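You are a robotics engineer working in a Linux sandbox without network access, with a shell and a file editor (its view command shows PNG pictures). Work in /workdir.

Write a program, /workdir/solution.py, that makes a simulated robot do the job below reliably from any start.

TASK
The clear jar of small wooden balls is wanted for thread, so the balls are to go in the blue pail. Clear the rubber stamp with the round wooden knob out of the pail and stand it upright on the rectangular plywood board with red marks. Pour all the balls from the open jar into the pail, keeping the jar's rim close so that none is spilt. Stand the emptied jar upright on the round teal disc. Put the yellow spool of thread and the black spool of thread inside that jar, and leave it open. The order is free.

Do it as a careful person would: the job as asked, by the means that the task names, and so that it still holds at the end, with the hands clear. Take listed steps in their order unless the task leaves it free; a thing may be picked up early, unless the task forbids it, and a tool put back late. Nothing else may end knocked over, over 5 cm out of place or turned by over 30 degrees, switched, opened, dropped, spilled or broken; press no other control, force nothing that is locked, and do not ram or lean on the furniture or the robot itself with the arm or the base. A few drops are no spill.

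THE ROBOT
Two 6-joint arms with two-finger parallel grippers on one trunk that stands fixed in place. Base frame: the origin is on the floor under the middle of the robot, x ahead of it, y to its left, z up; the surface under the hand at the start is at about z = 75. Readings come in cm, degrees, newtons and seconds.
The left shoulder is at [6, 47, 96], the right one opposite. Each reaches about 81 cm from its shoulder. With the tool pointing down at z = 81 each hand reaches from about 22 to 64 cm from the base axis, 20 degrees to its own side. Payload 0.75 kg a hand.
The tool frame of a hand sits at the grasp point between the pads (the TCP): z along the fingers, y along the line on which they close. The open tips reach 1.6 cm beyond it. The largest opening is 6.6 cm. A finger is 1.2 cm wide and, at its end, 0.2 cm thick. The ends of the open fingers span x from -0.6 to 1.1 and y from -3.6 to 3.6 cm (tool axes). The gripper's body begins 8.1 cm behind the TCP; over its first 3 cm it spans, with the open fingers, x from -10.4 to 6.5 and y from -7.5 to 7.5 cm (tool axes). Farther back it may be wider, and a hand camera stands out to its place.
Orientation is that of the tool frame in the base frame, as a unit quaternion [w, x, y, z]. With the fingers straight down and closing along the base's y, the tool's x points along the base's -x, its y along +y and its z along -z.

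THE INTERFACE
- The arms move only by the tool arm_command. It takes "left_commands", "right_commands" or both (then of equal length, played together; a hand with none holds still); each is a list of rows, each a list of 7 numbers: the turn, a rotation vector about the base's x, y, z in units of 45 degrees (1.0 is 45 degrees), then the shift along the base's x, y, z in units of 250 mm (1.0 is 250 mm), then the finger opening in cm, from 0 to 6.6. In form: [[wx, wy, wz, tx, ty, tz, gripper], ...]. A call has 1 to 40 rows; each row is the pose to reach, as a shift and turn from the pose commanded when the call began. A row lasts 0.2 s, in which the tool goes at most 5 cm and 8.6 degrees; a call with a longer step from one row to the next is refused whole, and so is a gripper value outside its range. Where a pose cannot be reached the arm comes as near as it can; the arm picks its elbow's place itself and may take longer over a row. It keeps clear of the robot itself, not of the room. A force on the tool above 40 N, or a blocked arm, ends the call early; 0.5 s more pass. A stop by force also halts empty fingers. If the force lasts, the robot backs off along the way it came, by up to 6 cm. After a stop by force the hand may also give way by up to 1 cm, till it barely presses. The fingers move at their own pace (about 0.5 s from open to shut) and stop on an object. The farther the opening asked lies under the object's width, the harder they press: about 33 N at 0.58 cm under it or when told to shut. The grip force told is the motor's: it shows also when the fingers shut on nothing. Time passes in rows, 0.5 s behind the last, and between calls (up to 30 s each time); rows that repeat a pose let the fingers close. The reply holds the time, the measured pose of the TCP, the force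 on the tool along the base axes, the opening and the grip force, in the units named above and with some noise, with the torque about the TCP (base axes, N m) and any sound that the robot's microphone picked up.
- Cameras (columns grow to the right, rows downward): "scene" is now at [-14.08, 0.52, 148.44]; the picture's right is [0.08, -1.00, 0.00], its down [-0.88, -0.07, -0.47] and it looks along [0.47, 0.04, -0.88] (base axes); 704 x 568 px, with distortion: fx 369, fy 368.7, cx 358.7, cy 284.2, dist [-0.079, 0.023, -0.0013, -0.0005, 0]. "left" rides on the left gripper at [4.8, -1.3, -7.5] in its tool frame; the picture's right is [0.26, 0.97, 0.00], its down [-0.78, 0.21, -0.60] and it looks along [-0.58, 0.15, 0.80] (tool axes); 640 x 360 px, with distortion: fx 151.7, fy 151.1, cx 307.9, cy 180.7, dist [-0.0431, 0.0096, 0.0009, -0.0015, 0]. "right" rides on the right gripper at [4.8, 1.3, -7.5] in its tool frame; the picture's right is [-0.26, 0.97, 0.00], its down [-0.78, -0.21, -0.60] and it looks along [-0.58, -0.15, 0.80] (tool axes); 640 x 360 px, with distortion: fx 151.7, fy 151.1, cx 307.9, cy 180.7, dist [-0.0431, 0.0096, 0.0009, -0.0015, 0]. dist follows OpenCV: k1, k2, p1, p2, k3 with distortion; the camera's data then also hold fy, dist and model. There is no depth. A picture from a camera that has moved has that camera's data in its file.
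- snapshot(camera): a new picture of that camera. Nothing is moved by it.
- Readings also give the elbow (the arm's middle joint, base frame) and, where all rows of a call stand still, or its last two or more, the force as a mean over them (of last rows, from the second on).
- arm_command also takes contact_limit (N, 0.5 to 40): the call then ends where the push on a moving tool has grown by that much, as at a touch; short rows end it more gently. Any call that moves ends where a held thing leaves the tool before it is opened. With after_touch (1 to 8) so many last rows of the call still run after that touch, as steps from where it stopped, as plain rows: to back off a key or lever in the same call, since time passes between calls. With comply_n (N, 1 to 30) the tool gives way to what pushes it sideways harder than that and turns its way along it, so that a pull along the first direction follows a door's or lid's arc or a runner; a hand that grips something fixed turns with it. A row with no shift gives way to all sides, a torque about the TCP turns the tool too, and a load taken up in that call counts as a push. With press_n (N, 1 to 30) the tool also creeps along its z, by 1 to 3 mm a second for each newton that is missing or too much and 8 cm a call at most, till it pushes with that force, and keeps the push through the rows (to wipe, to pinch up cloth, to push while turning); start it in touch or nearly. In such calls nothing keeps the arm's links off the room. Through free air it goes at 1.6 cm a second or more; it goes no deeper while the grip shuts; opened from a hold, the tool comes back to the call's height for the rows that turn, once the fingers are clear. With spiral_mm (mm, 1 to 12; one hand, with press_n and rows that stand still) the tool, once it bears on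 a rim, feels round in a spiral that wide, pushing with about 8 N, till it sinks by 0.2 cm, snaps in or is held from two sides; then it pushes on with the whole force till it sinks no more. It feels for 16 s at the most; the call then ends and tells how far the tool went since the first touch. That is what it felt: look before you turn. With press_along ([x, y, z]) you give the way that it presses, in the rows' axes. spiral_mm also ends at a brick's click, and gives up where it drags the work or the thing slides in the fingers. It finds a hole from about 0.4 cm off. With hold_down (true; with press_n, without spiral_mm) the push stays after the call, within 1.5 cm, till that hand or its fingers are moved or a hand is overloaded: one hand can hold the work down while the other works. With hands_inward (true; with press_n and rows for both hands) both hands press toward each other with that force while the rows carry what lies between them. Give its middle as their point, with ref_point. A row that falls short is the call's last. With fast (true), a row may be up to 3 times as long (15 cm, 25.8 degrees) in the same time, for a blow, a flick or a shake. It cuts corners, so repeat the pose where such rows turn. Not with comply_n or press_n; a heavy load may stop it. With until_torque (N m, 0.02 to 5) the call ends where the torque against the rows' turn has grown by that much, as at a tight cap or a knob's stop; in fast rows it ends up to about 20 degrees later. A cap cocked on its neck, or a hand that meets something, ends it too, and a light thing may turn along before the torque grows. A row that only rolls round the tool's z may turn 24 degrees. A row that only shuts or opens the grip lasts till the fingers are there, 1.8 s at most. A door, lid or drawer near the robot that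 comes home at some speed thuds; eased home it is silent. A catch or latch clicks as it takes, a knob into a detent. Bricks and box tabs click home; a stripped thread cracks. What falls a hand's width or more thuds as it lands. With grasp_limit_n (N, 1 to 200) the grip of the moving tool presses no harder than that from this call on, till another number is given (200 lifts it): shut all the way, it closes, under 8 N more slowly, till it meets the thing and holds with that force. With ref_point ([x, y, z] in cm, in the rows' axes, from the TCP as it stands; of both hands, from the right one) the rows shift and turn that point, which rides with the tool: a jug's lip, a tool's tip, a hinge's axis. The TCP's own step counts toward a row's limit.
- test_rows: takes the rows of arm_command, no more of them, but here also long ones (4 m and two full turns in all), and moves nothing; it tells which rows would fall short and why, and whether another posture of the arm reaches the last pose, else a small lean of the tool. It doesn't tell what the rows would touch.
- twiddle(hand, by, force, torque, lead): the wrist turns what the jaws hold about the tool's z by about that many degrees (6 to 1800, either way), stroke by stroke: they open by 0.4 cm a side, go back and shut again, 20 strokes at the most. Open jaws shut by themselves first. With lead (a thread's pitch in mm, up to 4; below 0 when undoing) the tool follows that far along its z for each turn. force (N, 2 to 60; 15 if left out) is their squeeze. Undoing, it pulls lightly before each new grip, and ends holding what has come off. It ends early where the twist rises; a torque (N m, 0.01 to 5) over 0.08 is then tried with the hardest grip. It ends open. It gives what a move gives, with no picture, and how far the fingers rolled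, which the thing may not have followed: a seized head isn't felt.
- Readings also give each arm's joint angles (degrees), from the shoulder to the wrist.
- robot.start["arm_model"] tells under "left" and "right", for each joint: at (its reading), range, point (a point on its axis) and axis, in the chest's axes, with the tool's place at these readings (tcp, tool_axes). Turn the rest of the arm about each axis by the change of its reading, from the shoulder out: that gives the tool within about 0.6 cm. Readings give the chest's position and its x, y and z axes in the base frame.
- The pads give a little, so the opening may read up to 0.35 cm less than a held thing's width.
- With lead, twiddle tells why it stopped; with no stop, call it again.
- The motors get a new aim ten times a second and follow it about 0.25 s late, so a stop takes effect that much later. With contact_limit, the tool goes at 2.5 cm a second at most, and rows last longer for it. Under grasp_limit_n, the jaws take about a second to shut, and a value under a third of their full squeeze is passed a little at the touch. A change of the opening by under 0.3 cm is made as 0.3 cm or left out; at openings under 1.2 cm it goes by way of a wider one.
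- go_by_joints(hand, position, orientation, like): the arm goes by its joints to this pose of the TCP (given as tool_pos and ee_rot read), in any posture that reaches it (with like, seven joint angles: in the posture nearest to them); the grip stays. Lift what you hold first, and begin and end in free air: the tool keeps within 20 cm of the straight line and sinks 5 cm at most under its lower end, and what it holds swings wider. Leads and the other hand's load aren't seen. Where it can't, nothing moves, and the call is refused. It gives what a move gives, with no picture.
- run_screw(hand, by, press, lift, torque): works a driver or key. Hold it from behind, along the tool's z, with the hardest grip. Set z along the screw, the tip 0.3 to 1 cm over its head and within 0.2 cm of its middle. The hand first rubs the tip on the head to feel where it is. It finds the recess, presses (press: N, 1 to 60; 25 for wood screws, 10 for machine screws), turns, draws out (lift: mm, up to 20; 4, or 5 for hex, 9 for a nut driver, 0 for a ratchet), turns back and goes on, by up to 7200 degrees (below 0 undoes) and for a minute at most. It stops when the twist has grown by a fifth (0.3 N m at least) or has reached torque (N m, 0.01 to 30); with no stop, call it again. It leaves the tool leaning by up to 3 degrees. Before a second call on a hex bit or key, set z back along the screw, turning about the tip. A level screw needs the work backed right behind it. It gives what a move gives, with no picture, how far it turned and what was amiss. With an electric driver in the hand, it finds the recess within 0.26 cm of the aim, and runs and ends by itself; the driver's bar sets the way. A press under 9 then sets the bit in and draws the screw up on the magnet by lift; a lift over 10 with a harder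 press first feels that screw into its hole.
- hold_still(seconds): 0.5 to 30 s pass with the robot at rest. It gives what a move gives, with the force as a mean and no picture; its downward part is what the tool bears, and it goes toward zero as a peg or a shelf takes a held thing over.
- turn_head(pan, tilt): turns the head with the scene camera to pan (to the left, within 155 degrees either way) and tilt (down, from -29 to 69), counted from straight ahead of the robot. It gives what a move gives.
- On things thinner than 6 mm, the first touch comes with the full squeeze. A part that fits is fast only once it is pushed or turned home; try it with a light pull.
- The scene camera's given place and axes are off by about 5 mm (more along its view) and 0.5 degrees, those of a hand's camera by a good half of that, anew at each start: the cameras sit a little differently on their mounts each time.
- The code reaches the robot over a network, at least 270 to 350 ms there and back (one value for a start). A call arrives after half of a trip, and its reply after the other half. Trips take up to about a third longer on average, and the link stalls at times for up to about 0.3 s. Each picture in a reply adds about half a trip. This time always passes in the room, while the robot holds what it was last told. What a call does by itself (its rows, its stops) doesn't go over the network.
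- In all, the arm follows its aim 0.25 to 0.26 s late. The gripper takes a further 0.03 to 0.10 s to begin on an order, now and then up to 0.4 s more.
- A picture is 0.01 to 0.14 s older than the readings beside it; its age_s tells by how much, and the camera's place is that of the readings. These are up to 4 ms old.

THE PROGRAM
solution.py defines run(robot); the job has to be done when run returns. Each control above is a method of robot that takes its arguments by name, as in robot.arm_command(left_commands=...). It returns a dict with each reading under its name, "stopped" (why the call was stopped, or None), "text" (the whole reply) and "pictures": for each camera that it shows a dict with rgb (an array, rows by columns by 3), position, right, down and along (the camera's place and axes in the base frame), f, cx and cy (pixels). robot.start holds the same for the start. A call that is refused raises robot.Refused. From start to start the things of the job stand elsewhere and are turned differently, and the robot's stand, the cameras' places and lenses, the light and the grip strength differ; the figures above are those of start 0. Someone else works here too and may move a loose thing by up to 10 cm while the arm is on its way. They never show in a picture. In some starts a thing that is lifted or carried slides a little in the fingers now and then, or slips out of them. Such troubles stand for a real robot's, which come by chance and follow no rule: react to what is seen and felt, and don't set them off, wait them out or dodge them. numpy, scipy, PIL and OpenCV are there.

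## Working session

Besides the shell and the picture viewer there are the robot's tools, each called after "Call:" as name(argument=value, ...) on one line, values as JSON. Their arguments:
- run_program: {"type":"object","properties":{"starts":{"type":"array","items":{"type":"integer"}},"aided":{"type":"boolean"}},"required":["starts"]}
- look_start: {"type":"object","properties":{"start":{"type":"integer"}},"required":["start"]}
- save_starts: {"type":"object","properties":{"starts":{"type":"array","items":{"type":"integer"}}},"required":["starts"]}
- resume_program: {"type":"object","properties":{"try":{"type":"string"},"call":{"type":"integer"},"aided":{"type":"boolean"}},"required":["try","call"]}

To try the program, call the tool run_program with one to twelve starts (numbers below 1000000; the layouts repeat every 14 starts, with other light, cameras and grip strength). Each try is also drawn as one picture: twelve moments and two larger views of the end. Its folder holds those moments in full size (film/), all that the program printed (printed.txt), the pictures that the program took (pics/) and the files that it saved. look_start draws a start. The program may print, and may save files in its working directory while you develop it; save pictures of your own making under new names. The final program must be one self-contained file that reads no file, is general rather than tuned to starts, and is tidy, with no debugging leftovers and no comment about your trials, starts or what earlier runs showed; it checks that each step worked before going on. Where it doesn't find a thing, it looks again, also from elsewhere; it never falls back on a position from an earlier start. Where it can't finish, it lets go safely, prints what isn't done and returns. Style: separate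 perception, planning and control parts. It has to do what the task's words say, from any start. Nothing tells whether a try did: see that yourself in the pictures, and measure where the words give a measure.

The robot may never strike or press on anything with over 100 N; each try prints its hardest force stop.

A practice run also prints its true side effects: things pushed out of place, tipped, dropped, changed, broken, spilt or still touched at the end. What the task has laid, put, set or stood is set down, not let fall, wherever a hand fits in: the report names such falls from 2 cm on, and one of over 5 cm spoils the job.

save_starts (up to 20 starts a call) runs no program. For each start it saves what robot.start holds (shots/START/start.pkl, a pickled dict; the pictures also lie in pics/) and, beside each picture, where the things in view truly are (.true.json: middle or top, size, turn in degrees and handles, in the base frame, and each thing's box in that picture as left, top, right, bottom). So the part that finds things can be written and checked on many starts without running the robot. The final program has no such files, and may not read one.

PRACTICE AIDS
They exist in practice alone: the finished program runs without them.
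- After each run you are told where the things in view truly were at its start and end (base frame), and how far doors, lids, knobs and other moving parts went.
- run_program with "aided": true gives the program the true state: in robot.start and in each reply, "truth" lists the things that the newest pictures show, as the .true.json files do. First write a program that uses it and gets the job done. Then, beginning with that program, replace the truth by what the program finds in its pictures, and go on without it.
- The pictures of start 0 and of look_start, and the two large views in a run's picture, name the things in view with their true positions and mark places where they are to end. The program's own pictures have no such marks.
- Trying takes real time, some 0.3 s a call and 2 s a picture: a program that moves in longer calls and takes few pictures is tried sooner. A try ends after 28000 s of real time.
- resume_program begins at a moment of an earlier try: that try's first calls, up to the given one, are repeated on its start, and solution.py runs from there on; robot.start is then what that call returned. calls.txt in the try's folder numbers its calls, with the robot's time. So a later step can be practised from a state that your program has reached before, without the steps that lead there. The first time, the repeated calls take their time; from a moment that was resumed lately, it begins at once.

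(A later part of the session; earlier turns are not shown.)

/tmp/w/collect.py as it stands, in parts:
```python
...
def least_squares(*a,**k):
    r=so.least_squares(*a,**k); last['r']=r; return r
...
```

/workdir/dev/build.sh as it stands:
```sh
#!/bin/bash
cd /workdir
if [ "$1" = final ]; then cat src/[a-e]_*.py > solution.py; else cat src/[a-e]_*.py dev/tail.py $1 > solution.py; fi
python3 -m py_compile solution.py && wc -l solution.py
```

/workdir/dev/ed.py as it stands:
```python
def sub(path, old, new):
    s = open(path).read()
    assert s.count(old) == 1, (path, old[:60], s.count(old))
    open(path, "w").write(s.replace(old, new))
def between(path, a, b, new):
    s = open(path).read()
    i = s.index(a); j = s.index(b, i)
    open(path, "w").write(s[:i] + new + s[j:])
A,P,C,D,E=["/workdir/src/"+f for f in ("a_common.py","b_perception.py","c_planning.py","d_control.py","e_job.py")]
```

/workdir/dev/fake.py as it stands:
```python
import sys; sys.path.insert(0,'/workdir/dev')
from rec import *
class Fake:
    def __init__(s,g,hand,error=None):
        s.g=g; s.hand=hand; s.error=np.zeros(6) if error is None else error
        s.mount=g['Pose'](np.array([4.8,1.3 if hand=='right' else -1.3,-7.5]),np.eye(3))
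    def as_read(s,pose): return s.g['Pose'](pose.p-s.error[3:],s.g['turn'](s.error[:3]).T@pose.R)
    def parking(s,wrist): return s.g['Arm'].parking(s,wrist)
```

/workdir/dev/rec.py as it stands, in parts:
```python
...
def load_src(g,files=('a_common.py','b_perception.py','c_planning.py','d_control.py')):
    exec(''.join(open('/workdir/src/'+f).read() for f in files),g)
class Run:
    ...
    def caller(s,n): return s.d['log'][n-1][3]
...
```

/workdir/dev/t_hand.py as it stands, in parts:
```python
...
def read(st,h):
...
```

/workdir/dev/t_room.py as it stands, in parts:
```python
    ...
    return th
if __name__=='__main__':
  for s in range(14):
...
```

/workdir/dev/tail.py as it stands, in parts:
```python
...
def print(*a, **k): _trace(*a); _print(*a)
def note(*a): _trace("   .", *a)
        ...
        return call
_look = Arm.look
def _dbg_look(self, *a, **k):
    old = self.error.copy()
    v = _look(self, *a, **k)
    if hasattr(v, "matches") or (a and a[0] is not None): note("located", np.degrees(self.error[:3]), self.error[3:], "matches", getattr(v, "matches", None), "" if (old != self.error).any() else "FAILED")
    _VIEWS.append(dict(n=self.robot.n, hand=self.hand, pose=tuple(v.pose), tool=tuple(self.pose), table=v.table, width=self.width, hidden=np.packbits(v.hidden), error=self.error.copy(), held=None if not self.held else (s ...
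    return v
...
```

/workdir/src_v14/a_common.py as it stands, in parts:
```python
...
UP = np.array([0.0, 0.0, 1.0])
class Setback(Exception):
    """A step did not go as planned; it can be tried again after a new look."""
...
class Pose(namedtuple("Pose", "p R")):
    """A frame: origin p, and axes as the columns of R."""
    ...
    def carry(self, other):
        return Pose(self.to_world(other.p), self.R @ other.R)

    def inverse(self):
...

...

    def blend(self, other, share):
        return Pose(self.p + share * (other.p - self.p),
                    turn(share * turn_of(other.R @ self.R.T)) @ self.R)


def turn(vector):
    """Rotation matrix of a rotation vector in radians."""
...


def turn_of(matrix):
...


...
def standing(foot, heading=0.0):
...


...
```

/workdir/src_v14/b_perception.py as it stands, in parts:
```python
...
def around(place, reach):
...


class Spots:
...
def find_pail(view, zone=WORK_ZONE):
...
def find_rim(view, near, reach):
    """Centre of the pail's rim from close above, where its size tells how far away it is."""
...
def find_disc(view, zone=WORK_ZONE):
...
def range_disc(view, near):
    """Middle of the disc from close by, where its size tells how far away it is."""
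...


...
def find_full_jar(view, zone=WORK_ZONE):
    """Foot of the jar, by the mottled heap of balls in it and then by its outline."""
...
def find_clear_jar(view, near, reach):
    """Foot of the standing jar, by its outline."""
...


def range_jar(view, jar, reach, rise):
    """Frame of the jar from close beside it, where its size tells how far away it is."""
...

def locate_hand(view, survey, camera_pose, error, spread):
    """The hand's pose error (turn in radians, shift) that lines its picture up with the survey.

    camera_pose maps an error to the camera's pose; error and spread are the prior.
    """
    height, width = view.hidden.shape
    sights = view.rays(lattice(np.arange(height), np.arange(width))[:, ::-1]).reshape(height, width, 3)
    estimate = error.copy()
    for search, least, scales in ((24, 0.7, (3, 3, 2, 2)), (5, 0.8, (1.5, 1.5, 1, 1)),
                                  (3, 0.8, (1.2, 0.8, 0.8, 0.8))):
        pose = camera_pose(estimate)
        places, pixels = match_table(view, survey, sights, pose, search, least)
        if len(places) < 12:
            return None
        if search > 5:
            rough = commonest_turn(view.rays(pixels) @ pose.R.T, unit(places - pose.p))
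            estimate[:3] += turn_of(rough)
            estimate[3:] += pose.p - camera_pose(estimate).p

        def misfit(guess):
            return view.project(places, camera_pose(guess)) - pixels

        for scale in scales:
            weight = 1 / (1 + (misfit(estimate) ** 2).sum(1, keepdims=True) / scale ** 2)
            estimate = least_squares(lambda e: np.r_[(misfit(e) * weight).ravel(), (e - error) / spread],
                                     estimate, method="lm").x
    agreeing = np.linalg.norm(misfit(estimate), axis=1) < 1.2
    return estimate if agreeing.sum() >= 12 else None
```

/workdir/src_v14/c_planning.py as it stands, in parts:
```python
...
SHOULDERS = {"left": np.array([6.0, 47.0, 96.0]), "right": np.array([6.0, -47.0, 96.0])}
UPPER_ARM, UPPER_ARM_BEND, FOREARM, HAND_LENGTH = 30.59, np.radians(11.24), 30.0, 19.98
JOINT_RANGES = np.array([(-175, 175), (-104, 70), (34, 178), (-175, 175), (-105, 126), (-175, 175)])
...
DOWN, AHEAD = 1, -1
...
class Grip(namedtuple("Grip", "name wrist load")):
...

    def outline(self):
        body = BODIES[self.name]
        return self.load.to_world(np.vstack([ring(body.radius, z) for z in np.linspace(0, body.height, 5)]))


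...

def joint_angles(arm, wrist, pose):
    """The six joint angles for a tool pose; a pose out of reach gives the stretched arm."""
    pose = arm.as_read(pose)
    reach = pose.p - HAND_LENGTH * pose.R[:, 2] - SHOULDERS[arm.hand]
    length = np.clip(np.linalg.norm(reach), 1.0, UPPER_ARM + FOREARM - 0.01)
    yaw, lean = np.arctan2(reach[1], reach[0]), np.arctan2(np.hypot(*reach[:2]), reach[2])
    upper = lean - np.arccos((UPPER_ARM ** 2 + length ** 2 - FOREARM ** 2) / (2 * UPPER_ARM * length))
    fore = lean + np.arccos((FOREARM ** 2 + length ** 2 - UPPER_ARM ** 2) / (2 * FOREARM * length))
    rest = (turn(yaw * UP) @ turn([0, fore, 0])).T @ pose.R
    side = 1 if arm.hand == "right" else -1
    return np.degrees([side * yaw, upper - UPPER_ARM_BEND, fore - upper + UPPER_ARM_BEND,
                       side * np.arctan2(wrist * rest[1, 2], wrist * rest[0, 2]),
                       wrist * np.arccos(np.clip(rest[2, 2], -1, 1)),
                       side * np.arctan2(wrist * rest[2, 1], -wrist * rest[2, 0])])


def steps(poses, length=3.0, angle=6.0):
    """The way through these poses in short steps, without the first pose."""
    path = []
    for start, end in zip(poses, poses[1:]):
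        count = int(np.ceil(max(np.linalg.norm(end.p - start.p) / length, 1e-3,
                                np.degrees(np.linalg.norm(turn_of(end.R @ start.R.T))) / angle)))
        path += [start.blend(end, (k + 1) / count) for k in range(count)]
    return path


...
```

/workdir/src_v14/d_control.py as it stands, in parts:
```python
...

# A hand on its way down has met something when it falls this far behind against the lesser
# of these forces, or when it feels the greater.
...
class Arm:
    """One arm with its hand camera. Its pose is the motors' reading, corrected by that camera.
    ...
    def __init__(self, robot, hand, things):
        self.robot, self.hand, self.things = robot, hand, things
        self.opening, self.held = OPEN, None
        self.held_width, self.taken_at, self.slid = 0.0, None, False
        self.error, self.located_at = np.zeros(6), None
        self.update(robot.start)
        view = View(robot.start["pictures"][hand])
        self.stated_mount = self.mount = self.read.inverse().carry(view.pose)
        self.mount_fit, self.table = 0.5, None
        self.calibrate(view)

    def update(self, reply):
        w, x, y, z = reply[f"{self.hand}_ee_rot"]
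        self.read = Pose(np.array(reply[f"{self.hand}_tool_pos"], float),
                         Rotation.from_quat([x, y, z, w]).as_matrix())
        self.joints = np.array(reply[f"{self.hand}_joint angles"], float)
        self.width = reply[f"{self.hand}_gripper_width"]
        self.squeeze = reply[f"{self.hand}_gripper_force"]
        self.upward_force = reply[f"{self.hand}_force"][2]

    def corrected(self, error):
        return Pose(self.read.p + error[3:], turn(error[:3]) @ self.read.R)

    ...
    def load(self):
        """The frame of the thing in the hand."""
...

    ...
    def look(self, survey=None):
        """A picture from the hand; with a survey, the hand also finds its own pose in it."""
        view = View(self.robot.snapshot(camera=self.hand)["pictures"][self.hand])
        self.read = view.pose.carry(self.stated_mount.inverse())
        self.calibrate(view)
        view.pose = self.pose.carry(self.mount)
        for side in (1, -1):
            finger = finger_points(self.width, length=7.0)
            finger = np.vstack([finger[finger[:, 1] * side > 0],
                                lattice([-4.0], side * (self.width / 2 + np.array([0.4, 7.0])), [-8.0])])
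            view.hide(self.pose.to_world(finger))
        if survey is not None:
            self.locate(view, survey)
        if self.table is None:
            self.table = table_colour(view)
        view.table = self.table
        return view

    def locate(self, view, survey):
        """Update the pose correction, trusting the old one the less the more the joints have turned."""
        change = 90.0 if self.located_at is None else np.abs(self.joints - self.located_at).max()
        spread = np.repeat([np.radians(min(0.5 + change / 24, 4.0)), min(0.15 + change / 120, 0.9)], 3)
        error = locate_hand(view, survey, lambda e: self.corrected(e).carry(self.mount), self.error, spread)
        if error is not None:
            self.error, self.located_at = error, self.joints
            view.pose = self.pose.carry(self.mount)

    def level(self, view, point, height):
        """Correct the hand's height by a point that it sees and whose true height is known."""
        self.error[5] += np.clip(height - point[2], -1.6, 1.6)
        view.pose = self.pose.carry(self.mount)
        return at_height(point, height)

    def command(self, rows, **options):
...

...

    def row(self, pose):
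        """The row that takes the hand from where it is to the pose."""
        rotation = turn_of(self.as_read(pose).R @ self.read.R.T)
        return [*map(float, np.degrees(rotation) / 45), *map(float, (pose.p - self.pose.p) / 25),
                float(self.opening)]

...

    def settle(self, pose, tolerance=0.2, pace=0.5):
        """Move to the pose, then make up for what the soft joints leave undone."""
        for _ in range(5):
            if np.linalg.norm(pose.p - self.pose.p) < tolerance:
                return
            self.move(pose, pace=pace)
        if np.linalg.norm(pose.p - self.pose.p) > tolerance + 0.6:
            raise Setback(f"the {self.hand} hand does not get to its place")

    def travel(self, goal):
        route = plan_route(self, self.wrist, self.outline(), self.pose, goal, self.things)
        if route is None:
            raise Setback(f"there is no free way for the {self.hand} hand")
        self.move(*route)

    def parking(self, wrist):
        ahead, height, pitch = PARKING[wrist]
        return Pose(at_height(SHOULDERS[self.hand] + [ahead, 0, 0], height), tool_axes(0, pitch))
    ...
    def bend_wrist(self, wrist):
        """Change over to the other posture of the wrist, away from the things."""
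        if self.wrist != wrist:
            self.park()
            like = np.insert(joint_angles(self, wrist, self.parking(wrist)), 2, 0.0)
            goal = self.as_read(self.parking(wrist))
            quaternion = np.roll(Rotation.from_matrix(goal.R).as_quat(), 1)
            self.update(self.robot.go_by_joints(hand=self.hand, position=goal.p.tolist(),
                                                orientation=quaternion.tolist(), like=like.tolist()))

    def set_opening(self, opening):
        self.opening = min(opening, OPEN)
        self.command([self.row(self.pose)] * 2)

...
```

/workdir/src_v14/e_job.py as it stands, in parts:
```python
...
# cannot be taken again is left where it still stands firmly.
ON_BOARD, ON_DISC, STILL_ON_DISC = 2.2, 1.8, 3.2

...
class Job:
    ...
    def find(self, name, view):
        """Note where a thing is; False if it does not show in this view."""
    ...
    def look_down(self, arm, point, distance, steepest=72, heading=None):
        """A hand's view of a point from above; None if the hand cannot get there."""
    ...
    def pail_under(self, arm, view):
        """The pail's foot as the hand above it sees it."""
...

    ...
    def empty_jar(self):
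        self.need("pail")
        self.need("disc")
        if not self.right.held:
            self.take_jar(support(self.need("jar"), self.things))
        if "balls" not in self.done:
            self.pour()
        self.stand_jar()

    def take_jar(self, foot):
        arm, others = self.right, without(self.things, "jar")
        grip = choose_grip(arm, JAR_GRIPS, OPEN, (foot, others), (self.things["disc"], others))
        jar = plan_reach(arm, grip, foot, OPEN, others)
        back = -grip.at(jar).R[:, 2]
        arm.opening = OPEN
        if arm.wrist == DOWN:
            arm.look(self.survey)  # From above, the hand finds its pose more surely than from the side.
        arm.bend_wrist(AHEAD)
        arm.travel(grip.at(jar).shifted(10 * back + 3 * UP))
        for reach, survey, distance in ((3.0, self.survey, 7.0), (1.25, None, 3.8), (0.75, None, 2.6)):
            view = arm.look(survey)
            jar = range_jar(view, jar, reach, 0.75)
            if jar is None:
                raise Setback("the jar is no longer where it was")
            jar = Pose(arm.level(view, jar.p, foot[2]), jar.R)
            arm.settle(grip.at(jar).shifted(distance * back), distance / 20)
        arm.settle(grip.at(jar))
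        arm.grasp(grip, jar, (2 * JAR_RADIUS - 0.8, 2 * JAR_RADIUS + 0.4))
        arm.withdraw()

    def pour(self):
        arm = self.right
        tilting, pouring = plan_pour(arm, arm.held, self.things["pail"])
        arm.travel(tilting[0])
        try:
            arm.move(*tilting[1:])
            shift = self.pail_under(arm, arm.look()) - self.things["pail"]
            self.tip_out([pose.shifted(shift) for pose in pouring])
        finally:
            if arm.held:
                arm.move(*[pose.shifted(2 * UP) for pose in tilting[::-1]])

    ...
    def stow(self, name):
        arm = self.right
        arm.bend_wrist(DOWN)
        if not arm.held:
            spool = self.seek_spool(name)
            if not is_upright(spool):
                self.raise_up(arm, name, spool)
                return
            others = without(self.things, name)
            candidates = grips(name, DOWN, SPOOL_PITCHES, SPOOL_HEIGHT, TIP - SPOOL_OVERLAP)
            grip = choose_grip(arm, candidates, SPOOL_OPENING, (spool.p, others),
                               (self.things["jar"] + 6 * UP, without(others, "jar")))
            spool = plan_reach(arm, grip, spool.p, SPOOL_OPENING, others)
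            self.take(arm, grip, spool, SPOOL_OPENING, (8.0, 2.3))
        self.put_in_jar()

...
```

```bash
cd /workdir; cat > /tmp/w/e1.py <<'E'
import sys; sys.path.insert(0,'/workdir/dev')
from ed import *
sub(A,'''    def blend(self, other, share):''','''    def displaced(self, error):
        """The frame turned by the first three numbers, in radians, and shifted by the next three."""
        return Pose(self.p + error[3:6], turn(error[:3]) @ self.R)

    def blend(self, other, share):''')
between(P,'def locate_hand(','    height, width = view.hidden.shape','''def locate_hand(view, survey, camera_pose, flaws, doubt):
    """The arm's flaws that line the hand's picture up with the survey, and their covariance.

    camera_pose maps flaws to the camera's pose; flaws and doubt are what was known before.
    """
''')
sub(P,'''    estimate = error.copy()
''','''    estimate, firmness = flaws.copy(), np.linalg.inv(np.linalg.cholesky(doubt))
''')
sub(P,'estimate[3:] += pose.p','estimate[3:6] += pose.p')
sub(P,'''            estimate = least_squares(lambda e: np.r_[(misfit(e) * weight).ravel(), (e - error) / spread],
                                     estimate, method="lm").x
''','''            fit = least_squares(lambda e: np.r_[(misfit(e) * weight).ravel(), firmness @ (e - flaws)],
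                                estimate, method="lm")
            estimate = fit.x
''')
sub(P,'return estimate if agreeing.sum() >= 12 else None','return (estimate, np.linalg.inv(fit.jac.T @ fit.jac)) if agreeing.sum() >= 12 else None')

sub(C,'''UPPER_ARM, UPPER_ARM_BEND,''','''MIRROR = {"left": np.array([-1, 1, 1, -1, 1, -1]), "right": np.ones(6)}
UPPER_ARM, UPPER_ARM_BEND,''')
sub(C,'''def joint_angles(arm, wrist, pose):
    """The six joint angles for a tool pose; a pose out of reach gives the stretched arm."""
    pose = arm.as_read(pose)
''','''def reading_error(hand, joints, flaws):
    """How far the tool is turned and shifted from where it is read, at these joint readings.

    An arm's flaws are a turn and a shift of its whole frame and an offset of each joint, in radians and cm.
    """
    yaw, shoulder, elbow, roll, bend, _ = np.radians(joints) * MIRROR[hand]
    upper = turn(yaw * UP) @ turn([0, shoulder + UPPER_ARM_BEND, 0])
    fore = upper @ turn([0, elbow - UPPER_ARM_BEND, 0])
    palm = fore @ turn(roll * UP) @ turn([0, bend, 0])
    levers = np.cumsum([HAND_LENGTH * palm[:, 2], FOREARM * fore[:, 2], UPPER_ARM * upper[:, 2]], axis=0)
    axes = np.array([UP, upper[:, 1], upper[:, 1], fore[:, 2], palm[:, 1], palm[:, 2]])
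    effects = np.hstack([axes, np.cross(axes, levers[[2, 2, 1, 0, 0, 0]])])
    return flaws[:6] + (flaws[6:] * MIRROR[hand]) @ effects


def joint_angles(arm, wrist, pose):
    """The six joint readings for a tool pose; a pose out of reach gives the stretched arm."""
    pose = pose.displaced(-arm.flaws)
''')
between(C,'''    side = 1 if arm.hand == "right" else -1
    return np.degrees''','''

def steps(''','''    angles = np.array([yaw, upper - UPPER_ARM_BEND, fore - upper + UPPER_ARM_BEND,
                       np.arctan2(wrist * rest[1, 2], wrist * rest[0, 2]),
                       wrist * np.arccos(np.clip(rest[2, 2], -1, 1)),
                       np.arctan2(wrist * rest[2, 1], -wrist * rest[2, 0])])
    return np.degrees(angles * MIRROR[arm.hand] - arm.flaws[6:])
''')

sub(D,'''# A hand on its way down''','''# How large an arm's flaws may be, and how much they may drift from one look to the next.
FLAWS = np.r_[np.radians([0.6] * 3), [0.7] * 3, np.radians([0.7, 0.3, 0.3, 2.3, 1.5, 2.5])]
DRIFT = np.r_[np.radians([0.3] * 3), [0.17] * 3, np.radians([0.06] * 6)]

# A hand on its way down''')
sub(D,'''        self.error, self.located_at = np.zeros(6), None
        self.update(robot.start)
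''','''        self.update(robot.start)
        self.flaws, self.doubt, self.located_at = np.zeros(12), np.diag(FLAWS ** 2), self.joints
''')
sub(D,'''np.array(reply[f"{self.hand}_joint angles"], float)''','''np.delete(reply[f"{self.hand}_joint angles"], 2)''')
between(D,'    def corrected(self, error):','    def outline(self):','''    def corrected(self, flaws):
        return self.read.displaced(reading_error(self.hand, self.joints, flaws))

    def as_read(self, pose, wrist):
        return pose.displaced(-reading_error(self.hand, joint_angles(self, wrist, pose), self.flaws))

    @property
    def pose(self):
        return self.corrected(self.flaws)

    @property
    def wrist(self):
        return DOWN if self.joints[4] > 0 else AHEAD

''')
between(D,'    def locate(self, view, survey):','    def level(','''    def locate(self, view, survey):
        """Learn the arm's flaws better, trusting the old values the less the more the joints have turned."""
        drift = DRIFT * min(1 + np.abs(self.joints - self.located_at).max() / 60, 2.5)
        found = locate_hand(view, survey, lambda flaws: self.corrected(flaws).carry(self.mount),
                            self.flaws, self.doubt + np.diag(drift ** 2))
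        if found is not None:
            (self.flaws, self.doubt), self.located_at = found, self.joints
            view.pose = self.pose.carry(self.mount)

''')
sub(D,'self.error[5] +=','self.flaws[5] +=')
between(D,'    def row(self, pose):','    def settle(','''    def row(self, aim):
        """The row that takes the hand from where it is read to this reading."""
        rotation = turn_of(aim.R @ self.read.R.T)
        return [*map(float, np.degrees(rotation) / 45), *map(float, (aim.p - self.read.p) / 25),
                float(self.opening)]

    def move(self, *poses, pace=1.0):
        aims = [self.as_read(pose, self.wrist) for pose in poses]
        while aims:
            path = []
            while aims and len(path) < 22:
                start = path[-1] if path else self.read
                leg = steps([start, aims[0]], 3.5 * pace, 6.0 * pace)
                if len(path) + len(leg) <= 22:
                    aims.pop(0)
                path = (path + leg)[:22]
            self.command([self.row(aim) for aim in path])
            if np.linalg.norm(path[-1].p - self.read.p) > 4.5:
                raise Setback(f"the {self.hand} hand falls short of its way")

''')
sub(D,'''        self.move(*route)
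''','''        self.move(*route)
        if np.linalg.norm(goal.p - self.pose.p) > 1.5:
            self.move(goal, pace=0.5)
''')
sub(D,'goal = self.as_read(self.parking(wrist))','goal = self.as_read(self.parking(wrist), wrist)')
sub(D,'self.command([self.row(self.pose)] * 2)','self.command([self.row(self.read)] * 2)')
sub(E,'self.pail_under(arm, arm.look()) -','self.pail_under(arm, arm.look(self.survey)) -')
sub(E,'2.2, 1.8, 3.2','2.2, 1.8, 3.5')
sub(E,'''        for reach, survey, distance in ((3.0, self.survey, 7.0), (1.25, None, 3.8), (0.75, None, 2.6)):
            view = arm.look(survey)
            jar = range_jar(view, jar, reach, 0.75)
''','''        for reach, survey, distance in ((3.0, self.survey, 7.0), (1.25, None, 3.8), (0.75, None, 2.6)):
            view = arm.look(survey)
            jar = range_jar(view, jar, reach, max(reach / 2, 0.75))
''')
T='/workdir/dev/tail.py'
sub(T,'old = self.error.copy()','old = self.flaws.copy(); olde = self.error')
sub(T,'''note("located", np.degrees(self.error[:3]), self.error[3:], "matches", getattr(v, "matches", None), "" if (old != self.error).any() else "FAILED")''','''note("located", np.degrees(self.error[:3]), self.error[3:], "moved", np.degrees((self.error - olde)[:3]), (self.error - olde)[3:], "dq", np.degrees(self.flaws[6:]).round(1), "" if (old != self.flaws).any() else "FAILED")''')
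sub(T,'error=self.error.copy(),','error=self.error.copy(), flaws=self.flaws.copy(),')
sub(T,'_look = Arm.look\n','Arm.error = property(lambda self: reading_error(self.hand, self.joints, self.flaws))\n_look = Arm.look\n')
sub('/workdir/dev/fake.py','s.g=g; s.hand=hand;','s.g=g; s.hand=hand; s.flaws=np.zeros(12);')
E
python /tmp/w/e1.py && dev/build.sh && cat > /tmp/w/chk.py <<'E'
import sys; sys.path.insert(0,'/workdir/dev')
from fake import *
load_src(globals())
np.set_printoptions(suppress=True,linewidth=200,precision=2)
res=pickle.load(open('/tmp/w/locs.pkl','rb'))
rng=np.random.default_rng(0); worst=0; w2=0
for run in res[:12]:
    for o in run:
        arm=Fake(globals(),o['hand']); q=np.delete(o['q'],2); read=Pose(*o['read']); w=DOWN if q[4]>0 else AHEAD
        q0=joint_angles(arm,w,read); w2=max(w2,np.abs(q0-q).max())
        arm.flaws=rng.normal(size=12)*FLAWS*0.2
        true=read.displaced(reading_error(o['hand'],q0,arm.flaws))
        worst=max(worst,np.abs(joint_angles(arm,w,true)-q0).max())
print(worst,w2)
E
python /tmp/w/chk.py; awk 'length>110' src/*.py
```

```text
1826 solution.py
0.018936523464788024 0.7661296066639309
```

```bash
cat > /tmp/w/replay.py <<'E'
import sys; sys.path.insert(0,'/workdir/dev')
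from fake import *
load_src(globals())
from multiprocessing import Pool
np.set_printoptions(suppress=True,linewidth=220,precision=1,floatmode='fixed')
def one(path):
    r=Run(path,globals()); log=r.d['log']; heads=r.find('look_around/head_view'); out=[path]
    arm=Arm.__new__(Arm); arm.hand='right'; arm.flaws=np.zeros(12); arm.doubt=np.diag(FLAWS**2); arm.located_at=None; k0=0
    for n,rec in r.views.items():
        c=r.caller(n)
        if rec['hand']!='right' or 'tip_out' in c or n not in r.files: continue
        v=r.view(n); survey=r.view(max(x for x in heads if x<n))
        k=max(i for i in range(n) if log[i][0]!='snapshot'); arm.update(log[k][2])
        if arm.located_at is None: arm.located_at=arm.joints
        arm.read=v.tool.displaced(-v.error); arm.mount=v.tool.inverse().carry(v.pose)
        before=reading_error('right',arm.joints,arm.flaws); old=arm.flaws.copy()
        v.pose=arm.pose.carry(arm.mount)
        if not ('take_jar' in c and n-k0<12 and 'take_jar' in r.caller(k0 or 1) and arm.wrist==AHEAD and wasahead): arm.locate(v,survey)
        wasahead=arm.wrist==AHEAD; k0=n
        e=reading_error('right',arm.joints,arm.flaws); extra=''
        if 'stand_jar' in c:
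            d0=find_disc(survey); d=find_disc(v,around(d0,5)); d=None if d is None else range_disc(v,d); extra='disc %s'%(None if d is None else d-d0)
        if 'pour/look' in c:
            p0=find_pail(survey); p=find_rim(v,p0,6.0); extra='rim %s'%(None if p is None else p-p0-17*UP)
        if 'take_jar' in c and arm.wrist==AHEAD:
            j0=find_full_jar(survey); j0=j0 if j0 is not None else find_clear_jar(survey,find_disc(survey),8)
            if j0 is not None:
                j=range_jar(v,standing(j0),3,1.5); extra='jar %s'%(None if j is None else j.p-j0)
        out.append('%3d %-26s %s %s moved %s %s %s %s'%(n,c[-26:],np.degrees(e[:3]),e[3:],np.degrees(e-before)[:3],(e-before)[3:],'same' if (old==arm.flaws).all() else '',extra))
        if 'seek_spool' in c or len(out)>12: break
    return '\n'.join(out)
if __name__=='__main__':
  with Pool(2) as p:
    for o in p.imap(one,sorted(glob.glob(f'/workdir/runs/{sys.argv[1]}_start*'))): print(o,flush=True)
E
cd /tmp/w; time OMP_NUM_THREADS=1 python replay.py 023
```

```text
/workdir/runs/023_start36
 41 empty_jar/take_jar/look    [-2.1 -0.9 -1.6] [ 0.1 -0.8  0.3] moved [-2.1 -0.9 -1.6] [ 0.1 -0.8  0.3]  
 44 empty_jar/take_jar/look    [1.1 1.0 2.2] [-1.2  0.7  0.0] moved [1.1 1.0 0.8] [-0.7  0.4 -0.3]  jar [ 0.5  0.0 -0.3]
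 47 empty_jar/take_jar/look    [1.4 0.6 2.1] [-1.1  0.8  0.1] moved [0.0 0.0 0.0] [0.0 0.0 0.0] same jar [ 0.4  0.0 -0.2]
 50 empty_jar/take_jar/look    [1.4 0.5 2.1] [-1.1  0.8  0.1] moved [0.0 0.0 0.0] [0.0 0.0 0.0] same jar [ 0.4 -0.1 -0.1]
 58 empty_jar/pour/look        [ 0.0 -0.4 -0.6] [-1.1 -0.0  0.1] moved [ 0.2  0.5 -0.1] [-0.5  0.1 -0.1]  rim [0.2 0.2 0.1]
 67 empty_jar/stand_jar/look   [-0.6  1.6  2.8] [-1.9  0.6 -0.3] moved [-0.5 -0.6  0.7] [-0.1  0.2  0.0]  disc [ 0.2  0.1 -0.3]
 87 seek_spool/look_down/look  [-0.0 -1.5  0.2] [-0.6  0.3  0.1] moved [ 0.6  0.0 -0.6] [-0.0 -0.1  0.1]  
/workdir/runs/023_start39
 45 empty_jar/take_jar/look    [-1.8  0.9 -2.5] [ 0.2 -0.5 -0.5] moved [-1.8  0.9 -2.5] [ 0.2 -0.5 -0.5]  
 48 empty_jar/take_jar/look    [-1.9  1.8 -0.3] [ 0.1 -0.3 -1.0] moved [0.0 0.0 0.0] [0.0 0.0 0.0] same jar [-1.1 -0.2  0.0]
 50 empty_jar/take_jar/look    [-1.7  1.8 -0.1] [ 0.0 -0.2 -1.0] moved [0.0 0.0 0.0] [0.0 0.0 0.0] same jar [-1.0 -0.2  0.0]
 54 empty_jar/take_jar/look    [-1.7  1.7 -0.1] [ 0.0 -0.2 -1.0] moved [0.0 0.0 0.0] [0.0 0.0 0.0] same jar [-0.9 -0.4  0.0]
 66 empty_jar/pour/look        [ 2.6 -0.8  1.5] [0.4 1.4 0.4] moved [ 2.0 -0.3  2.1] [-0.2  1.3  0.6]  rim [-0.0  0.3  0.1]
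 75 empty_jar/stand_jar/look   [-2.7  1.4  0.5] [ 0.7  0.7 -1.1] moved [0.0 0.0 0.0] [0.0 0.0 0.0] same disc [-0.5  0.1 -0.0]
 95 empty_jar/take_jar/look    [ 2.9 -0.3  2.4] [0.6 1.3 0.2] moved [0.1 0.5 0.0] [-0.0 -0.4  0.1]  jar [ 0.3 -0.2 -0.2]
 98 empty_jar/take_jar/look    [ 2.9 -0.5  2.3] [0.7 1.4 0.1] moved [0.0 0.0 0.0] [0.0 0.0 0.0] same jar [ 0.4 -0.2 -0.2]
101 empty_jar/take_jar/look    [ 2.8 -0.5  2.3] [0.7 1.4 0.1] moved [0.0 0.0 0.0] [0.0 0.0 0.0] same jar [ 0.2 -0.2  0.0]
108 empty_jar/stand_jar/look   [2.5 0.6 2.2] [0.4 1.3 0.1] moved [-0.0  0.1 -0.0] [0.0 0.1 0.0]  disc [ 0.1  0.0 -0.0]
129 seek_spool/look_down/look  [-1.9  0.5 -0.7] [ 0.8 -0.2 -0.2] moved [-0.7 -0.0 -0.5] [ 0.1 -0.2 -0.1]  
/workdir/runs/023_start43
 43 empty_jar/take_jar/look    [ 0.0 -1.4 -5.7] [ 0.4 -0.7  1.0] moved [ 0.0 -1.4 -5.7] [ 0.4 -0.7  1.0]  
 46 empty_jar/take_jar/look    [ 2.7  3.3 -2.5] [ 0.0 -0.6  1.2] moved [0.0 0.0 0.0] [0.0 0.0 0.0] same jar [0.2 1.0 0.1]
 49 empty_jar/take_jar/look    [ 2.7  3.2 -2.5] [ 0.1 -0.6  1.2] moved [0.0 0.0 0.0] [0.0 0.0 0.0] same jar [0.1 1.1 0.5]
 55 empty_jar/take_jar/look    [ 2.8  3.2 -2.5] [ 0.1 -0.6  1.2] moved [0.0 0.0 0.0] [0.0 0.0 0.0] same jar [0.2 1.1 0.7]
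 63 empty_jar/pour/look        [ 2.9  3.3 -4.6] [ 0.5 -2.2 -0.3] moved [-0.1  1.7 -0.3] [-0.2 -1.2 -1.3]  rim [-0.1  0.2  0.1]
 72 empty_jar/stand_jar/look   [-0.2  5.7 -1.7] [-0.4 -1.7  0.5] moved [0.0 0.0 0.0] [0.0 0.0 0.0] same disc [-0.3 -0.2 -0.3]
 95 empty_jar/take_jar/look    [ 0.8  5.7 -2.0] [-0.4 -1.6  0.4] moved [0.0 0.0 0.0] [0.0 0.0 0.0] same jar [-0.4  0.4 -0.3]
100 empty_jar/take_jar/look    [ 0.8  5.7 -1.9] [-0.4 -1.7  0.4] moved [0.0 0.0 0.0] [0.0 0.0 0.0] same jar [-0.4  0.4 -0.3]
104 empty_jar/take_jar/look    [ 0.8  5.8 -1.9] [-0.4 -1.7  0.4] moved [0.0 0.0 0.0] [0.0 0.0 0.0] same jar [-0.4  0.5 -0.4]
108 empty_jar/take_jar/look    [ 0.8  5.8 -1.9] [-0.4 -1.7  0.4] moved [0.0 0.0 0.0] [0.0 0.0 0.0] same jar [-0.4  0.5 -0.4]
112 empty_jar/take_jar/look    [ 0.8  5.8 -1.9] [-0.4 -1.7  0.4] moved [0.0 0.0 0.0] [0.0 0.0 0.0] same jar [-0.4  0.4 -0.4]
116 empty_jar/take_jar/look    [ 0.8  5.8 -1.9] [-0.4 -1.7  0.4] moved [0.0 0.0 0.0] [0.0 0.0 0.0] same jar [-0.3  0.5 -0.4]
/workdir/runs/023_start44
 40 empty_jar/take_jar/look    [-0.3 -3.0 -1.7] [ 0.8 -0.8  1.4] moved [-0.3 -3.0 -1.7] [ 0.8 -0.8  1.4]  
 43 empty_jar/take_jar/look    [ 2.0 -2.2 -2.0] [ 0.5 -1.5  1.4] moved [ 0.3  0.4 -1.4] [-0.1 -1.1 -0.7]  jar [0.0 0.2 0.2]
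 45 empty_jar/take_jar/look    [ 1.9 -2.3 -2.1] [ 0.6 -1.6  1.3] moved [0.0 0.0 0.0] [0.0 0.0 0.0] same jar [-0.1  0.2  0.3]
 47 empty_jar/take_jar/look    [ 1.9 -2.3 -2.1] [ 0.6 -1.6  1.4] moved [0.0 0.0 0.0] [0.0 0.0 0.0] same jar [-0.1  0.2  0.5]
 59 empty_jar/pour/look        [-1.0  1.1 -3.2] [ 1.0 -2.3  0.1] moved [-1.0  0.4  0.3] [ 0.3 -0.1 -0.4]  rim [-0.4 -0.1  0.6]
 68 empty_jar/stand_jar/look   [ 2.6  0.8 -0.1] [-0.2 -0.8  1.1] moved [ 0.2 -0.4  0.1] [-0.3  0.2 -0.0]  disc [ 0.1 -0.3  0.0]
 90 seek_spool/look_down/look  [ 2.6 -2.0 -1.4] [ 0.9 -0.8  0.5] moved [ 0.5 -0.1  0.1] [ 0.2 -0.0 -0.2]  
/workdir/runs/023_start46
 42 empty_jar/take_jar/look    [-2.0 -0.5  1.3] [ 0.0 -0.7  0.2] moved [-2.0 -0.5  1.3] [ 0.0 -0.7  0.2]  
 46 empty_jar/take_jar/look    [-1.1 -1.2  3.2] [-1.2  0.2 -0.3] moved [0.1 0.2 1.1] [-0.8  0.6 -0.2]  jar [-0.2  0.7 -0.2]
 49 empty_jar/take_jar/look    [-1.0 -1.3  3.3] [-1.3  0.2 -0.3] moved [0.0 0.0 0.0] [0.0 0.0 0.0] same jar [-0.2  0.4  0.0]
 55 empty_jar/take_jar/look    [-0.9 -1.4  3.4] [-1.3  0.2 -0.3] moved [0.0 0.0 0.0] [0.0 0.0 0.0] same jar [-0.2  0.4  0.1]
 67 empty_jar/pour/look        [-1.7 -3.1  1.2] [-0.6  0.2  0.2] moved [0.0 0.0 0.0] [0.0 0.0 0.0] same rim [-0.2  0.0  0.6]
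 76 empty_jar/stand_jar/look   [-0.7 -1.9  2.6] [-1.0  0.5  0.1] moved [ 0.1  0.4 -0.8] [ 0.0 -0.4 -0.2]  disc [ 0.1 -0.1 -0.2]
 96 seek_spool/look_down/look  [-0.4 -1.7  2.6] [-0.4  0.1  0.1] moved [0.1 0.3 0.2] [-0.0  0.1  0.1]  
/workdir/runs/023_start47
 57 empty_jar/take_jar/look    [-2.8 -1.3  1.4] [ 0.7 -0.9 -0.1] moved [-2.8 -1.3  1.4] [ 0.7 -0.9 -0.1]  
 60 empty_jar/take_jar/look    [-2.9 -2.4  4.4] [0.9 1.6 0.6] moved [ 0.3 -0.4  2.0] [0.2 1.5 0.1]  jar [0.2 0.0 0.1]
 63 empty_jar/take_jar/look    [-2.8 -2.1  4.7] [0.9 1.7 0.6] moved [0.0 0.0 0.0] [0.0 0.0 0.0] same jar [0.2 0.1 0.1]
 65 empty_jar/take_jar/look    [-2.9 -2.0  4.6] [0.9 1.7 0.6] moved [0.0 0.0 0.0] [0.0 0.0 0.0] same jar [ 0.2 -0.1  0.2]
 75 empty_jar/take_jar/look    [-2.9 -2.4  4.3] [0.9 1.6 0.7] moved [0.0 0.0 0.0] [0.0 0.0 0.0] same jar [ 0.8 -0.1 -1.2]
 78 empty_jar/take_jar/look    [-2.8 -2.1  4.6] [0.9 1.7 0.6] moved [0.0 0.0 0.0] [0.0 0.0 0.0] same jar [0.2 0.0 0.0]
 80 empty_jar/take_jar/look    [-2.9 -2.1  4.6] [0.9 1.7 0.6] moved [0.0 0.0 0.0] [0.0 0.0 0.0] same jar [ 0.0 -0.1  0.2]
 87 empty_jar/pour/look        [-3.0 -4.2  2.0] [0.7 0.9 0.3] moved [-0.5  0.0 -0.6] [ 0.0 -0.1 -0.3]  rim [-0.3 -0.1  0.4]
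 96 empty_jar/stand_jar/look   [-2.1 -2.2  5.2] [-0.4  1.5 -0.8] moved [ 0.0 -0.2  0.3] [ 0.0  0.1 -0.3]  disc [ 0.2 -0.0 -0.3]
117 seek_spool/look_down/look  [-2.3 -3.2  3.9] [ 1.1  0.7 -0.4] moved [-0.0  0.6 -0.1] [-0.0 -0.2  0.1]  
/workdir/runs/023_start48
 40 empty_jar/take_jar/look    [ 0.5  0.7 -0.7] [-0.2 -0.2  0.5] moved [ 0.5  0.7 -0.7] [-0.2 -0.2  0.5]  
 43 empty_jar/take_jar/look    [-1.0 -0.6 -2.6] [ 1.1 -0.9  0.2] moved [-1.0 -1.2 -1.4] [ 0.9 -0.4 -0.2]  jar [-0.8 -0.1  0.5]
 46 empty_jar/take_jar/look    [-1.1 -0.5 -2.5] [ 1.2 -0.9  0.2] moved [0.0 0.0 0.0] [0.0 0.0 0.0] same jar [-0.9  0.0  0.4]
 48 empty_jar/take_jar/look    [-1.1 -0.5 -2.5] [ 1.2 -0.9  0.2] moved [0.0 0.0 0.0] [0.0 0.0 0.0] same jar [-0.9 -0.1  0.5]
 61 empty_jar/take_jar/look    [-0.9 -0.5 -2.5] [ 1.3 -0.9 -0.1] moved [ 0.1 -0.1  0.0] [ 0.2  0.1 -0.3]  jar [-0.4  0.1 -0.3]
 64 empty_jar/take_jar/look    [-1.1 -0.4 -2.4] [ 1.3 -0.9 -0.1] moved [0.0 0.0 0.0] [0.0 0.0 0.0] same jar [-0.6  0.0  0.2]
 67 empty_jar/take_jar/look    [-1.1 -0.4 -2.4] [ 1.3 -0.9 -0.1] moved [0.0 0.0 0.0] [0.0 0.0 0.0] same jar [-0.6  0.0  0.2]
 79 empty_jar/pour/look        [2.6 0.2 1.2] [0.8 0.9 1.1] moved [1.4 0.3 1.6] [-0.3  0.9  0.7]  rim [-0.7 -0.6  0.8]
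 88 empty_jar/stand_jar/look   [-0.5 -1.0 -1.9] [1.7 0.2 0.3] moved [0.0 0.0 0.0] [0.0 0.0 0.0] same disc [-0.1  0.3  0.2]
109 seek_spool/look_down/look  [-1.1  1.6 -0.4] [ 0.4 -0.3  0.4] moved [-0.3  0.2 -0.0] [-0.1 -0.3 -0.0]  
/workdir/runs/023_start50
 43 empty_jar/take_jar/look    [-1.2 -1.2 -1.5] [ 0.7  0.1 -0.3] moved [-1.2 -1.2 -1.5] [ 0.7  0.1 -0.3]  
 46 empty_jar/take_jar/look    [1.6 0.6 1.9] [-0.9  2.1 -0.3] moved [0.6 0.4 1.2] [-0.9  1.3 -0.2]  jar [ 0.5  0.2 -0.4]
 50 empty_jar/take_jar/look    [1.8 0.1 1.7] [-0.7  2.2 -0.2] moved [0.0 0.0 0.0] [0.0 0.0 0.0] same jar [ 0.6  0.2 -0.4]
 53 empty_jar/take_jar/look    [1.8 0.0 1.7] [-0.7  2.2 -0.2] moved [0.0 0.0 0.0] [0.0 0.0 0.0] same jar [ 0.4  0.1 -0.2]
 65 empty_jar/pour/look        [ 0.4 -1.0 -1.3] [-0.6  1.3  0.2] moved [ 0.6 -0.3 -0.2] [-0.1  0.2  0.6]  rim [-0.3  0.3  0.1]
 74 empty_jar/stand_jar/look   [0.3 1.5 1.5] [-1.3  1.8 -0.2] moved [0.0 0.0 0.0] [0.0 0.0 0.0] same disc [0.3 0.0 0.2]
 99 seek_spool/look_down/look  [ 0.3 -1.7 -0.4] [-0.2  1.8  0.0] moved [-0.0  0.2  0.2] [-0.2  0.2 -0.1]  
/workdir/runs/023_start53
 41 empty_jar/take_jar/look    [-1.0  1.2 -2.7] [ 0.0  0.2 -1.0] moved [-1.0  1.2 -2.7] [ 0.0  0.2 -1.0]  
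 44 empty_jar/take_jar/look    [-1.1  2.3 -1.1] [ 0.2  0.3 -1.3] moved [0.0 0.0 0.0] [0.0 0.0 0.0] same jar [-0.2 -0.4 -0.4]
 47 empty_jar/take_jar/look    [-1.1  2.2 -1.0] [ 0.1  0.3 -1.3] moved [0.0 0.0 0.0] [0.0 0.0 0.0] same jar [-0.2 -0.5 -0.4]
 50 empty_jar/take_jar/look    [-1.1  2.2 -1.0] [ 0.1  0.3 -1.3] moved [0.0 0.0 0.0] [0.0 0.0 0.0] same jar [-0.3 -0.8 -0.3]
 58 empty_jar/pour/look        [ 1.3  0.4 -1.0] [ 0.4  0.6 -0.8] moved [0.0 0.0 0.0] [0.0 0.0 0.0] same rim [-1.4 -1.3 -1.3]
 67 empty_jar/stand_jar/look   [-1.9  1.8 -1.4] [ 0.3  0.3 -1.4] moved [0.0 0.0 0.0] [0.0 0.0 0.0] same disc [-0.7 -0.8 -0.2]
 89 seek_spool/look_down/look  [-1.1  0.3 -1.1] [ 0.4  0.7 -0.4] moved [-0.2 -0.6  0.8] [0.2 0.6 0.7]  
/workdir/runs/023_start61
 41 empty_jar/take_jar/look    [-3.4 -0.5  1.2] [ 0.4 -1.0  0.3] moved [-3.4 -0.5  1.2] [ 0.4 -1.0  0.3]  
 44 empty_jar/take_jar/look    [-2.7 -1.8  4.2] [0.5 1.0 0.7] moved [ 0.4 -0.0  1.0] [-0.0  0.5 -0.1]  jar [0.1 0.1 0.0]
 47 empty_jar/take_jar/look    [-2.7 -1.5  4.4] [0.6 1.1 0.7] moved [0.0 0.0 0.0] [0.0 0.0 0.0] same jar [-0.1  0.2  0.1]
 50 empty_jar/take_jar/look    [-2.8 -1.4  4.4] [0.5 1.1 0.7] moved [0.0 0.0 0.0] [0.0 0.0 0.0] same jar [0.2 0.1 0.2]
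 58 empty_jar/pour/look        [-2.6 -3.7  2.5] [0.4 0.2 0.4] moved [-0.3  0.0  0.0] [ 0.0 -0.2 -0.4]  rim [-0.0  0.1  0.5]
 67 empty_jar/stand_jar/look   [-2.2 -1.6  4.9] [-0.7  0.5 -0.5] moved [0.0 0.0 0.0] [0.0 0.0 0.0] same disc [ 0.3 -0.4 -0.0]
 88 seek_spool/look_down/look  [-2.3 -2.8  4.0] [ 0.5 -0.0  0.0] moved [0.0 0.3 0.2] [-0.2  0.1  0.1]  
/workdir/runs/023_start62
 40 empty_jar/take_jar/look    [ 1.0  1.0 -0.5] [ 0.2  0.4 -0.4] moved [ 1.0  1.0 -0.5] [ 0.2  0.4 -0.4]  
 43 empty_jar/take_jar/look    [-0.7 -0.3 -2.4] [ 1.5 -0.2 -0.5] moved [-1.0 -1.2 -0.9] [ 0.8 -0.2 -0.1]  jar [ 0.2  0.5 -0.8]
 45 empty_jar/take_jar/look    [-0.9 -0.1 -2.3] [ 1.5 -0.2 -0.6] moved [0.0 0.0 0.0] [0.0 0.0 0.0] same jar [ 0.2  0.4 -0.2]
 48 empty_jar/take_jar/look    [-0.9 -0.1 -2.3] [ 1.5 -0.2 -0.6] moved [0.0 0.0 0.0] [0.0 0.0 0.0] same jar [-0.1  0.1 -0.1]
 55 empty_jar/pour/look        [ 1.6 -0.1  0.3] [ 1.5  0.8 -0.1] moved [ 0.5 -0.6  0.1] [0.5 0.2 0.2]  rim [ 0.1  0.1 -0.2]
 64 empty_jar/stand_jar/look   [ 0.1  1.5 -0.5] [ 1.1  0.2 -0.9] moved [0.1 0.4 0.5] [-0.1  0.0 -0.2]  disc [ 0.4  0.2 -0.5]
 85 seek_spool/look_down/look  [-0.3  1.6 -0.8] [ 1.0 -0.3 -0.2] moved [0.2 0.5 0.0] [-0.1 -0.3  0.4]  
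/workdir/runs/023_start64
 40 empty_jar/take_jar/look    [-1.1 -1.2 -1.0] [ 0.2  0.2 -0.4] moved [-1.1 -1.2 -1.0] [ 0.2  0.2 -0.4]  
 43 empty_jar/take_jar/look    [1.5 0.6 2.5] [-1.3  2.3 -0.2] moved [0.9 0.7 1.6] [-0.9  1.4 -0.0]  jar [ 0.6  0.0 -0.3]
 46 empty_jar/take_jar/look    [1.8 0.1 2.3] [-1.2  2.4 -0.1] moved [0.0 0.0 0.0] [0.0 0.0 0.0] same jar [ 0.5 -0.1 -0.2]
 48 empty_jar/take_jar/look    [1.7 0.1 2.3] [-1.2  2.4 -0.1] moved [0.0 0.0 0.0] [0.0 0.0 0.0] same jar [ 0.6 -0.1 -0.2]
 60 empty_jar/pour/look        [ 0.3 -0.8 -1.1] [-1.3  1.9  0.3] moved [ 0.6 -0.0 -0.5] [-0.3  0.6  0.6]  rim [-0.3  0.4  0.3]
 69 empty_jar/stand_jar/look   [0.3 1.5 1.7] [-1.9  2.4 -0.1] moved [0.0 0.0 0.0] [0.0 0.0 0.0] same disc [0.4 0.1 0.2]
 91 seek_spool/look_down/look  [ 0.1 -1.8 -0.0] [-0.7  2.1 -0.1] moved [-0.1 -0.3  0.2] [-0.2 -0.0 -0.3]  
real	0m24.745s
user	0m44.606s
sys	0m3.618s
```

```bash
cd /workdir; python - <<'E'
import sys; sys.path.insert(0,'/workdir/dev')
from ed import *
sub(E,'''        if arm.wrist == DOWN:
            arm.look(self.survey)  # From above, the hand finds its pose more surely than from the side.
''','''        if arm.wrist == DOWN:
            # From above, the hand learns its flaws more surely than from the side.
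            self.look_down(arm, self.things["disc"], 30, 64)
''')
E
dev/build.sh
```

```text
1827 solution.py
```

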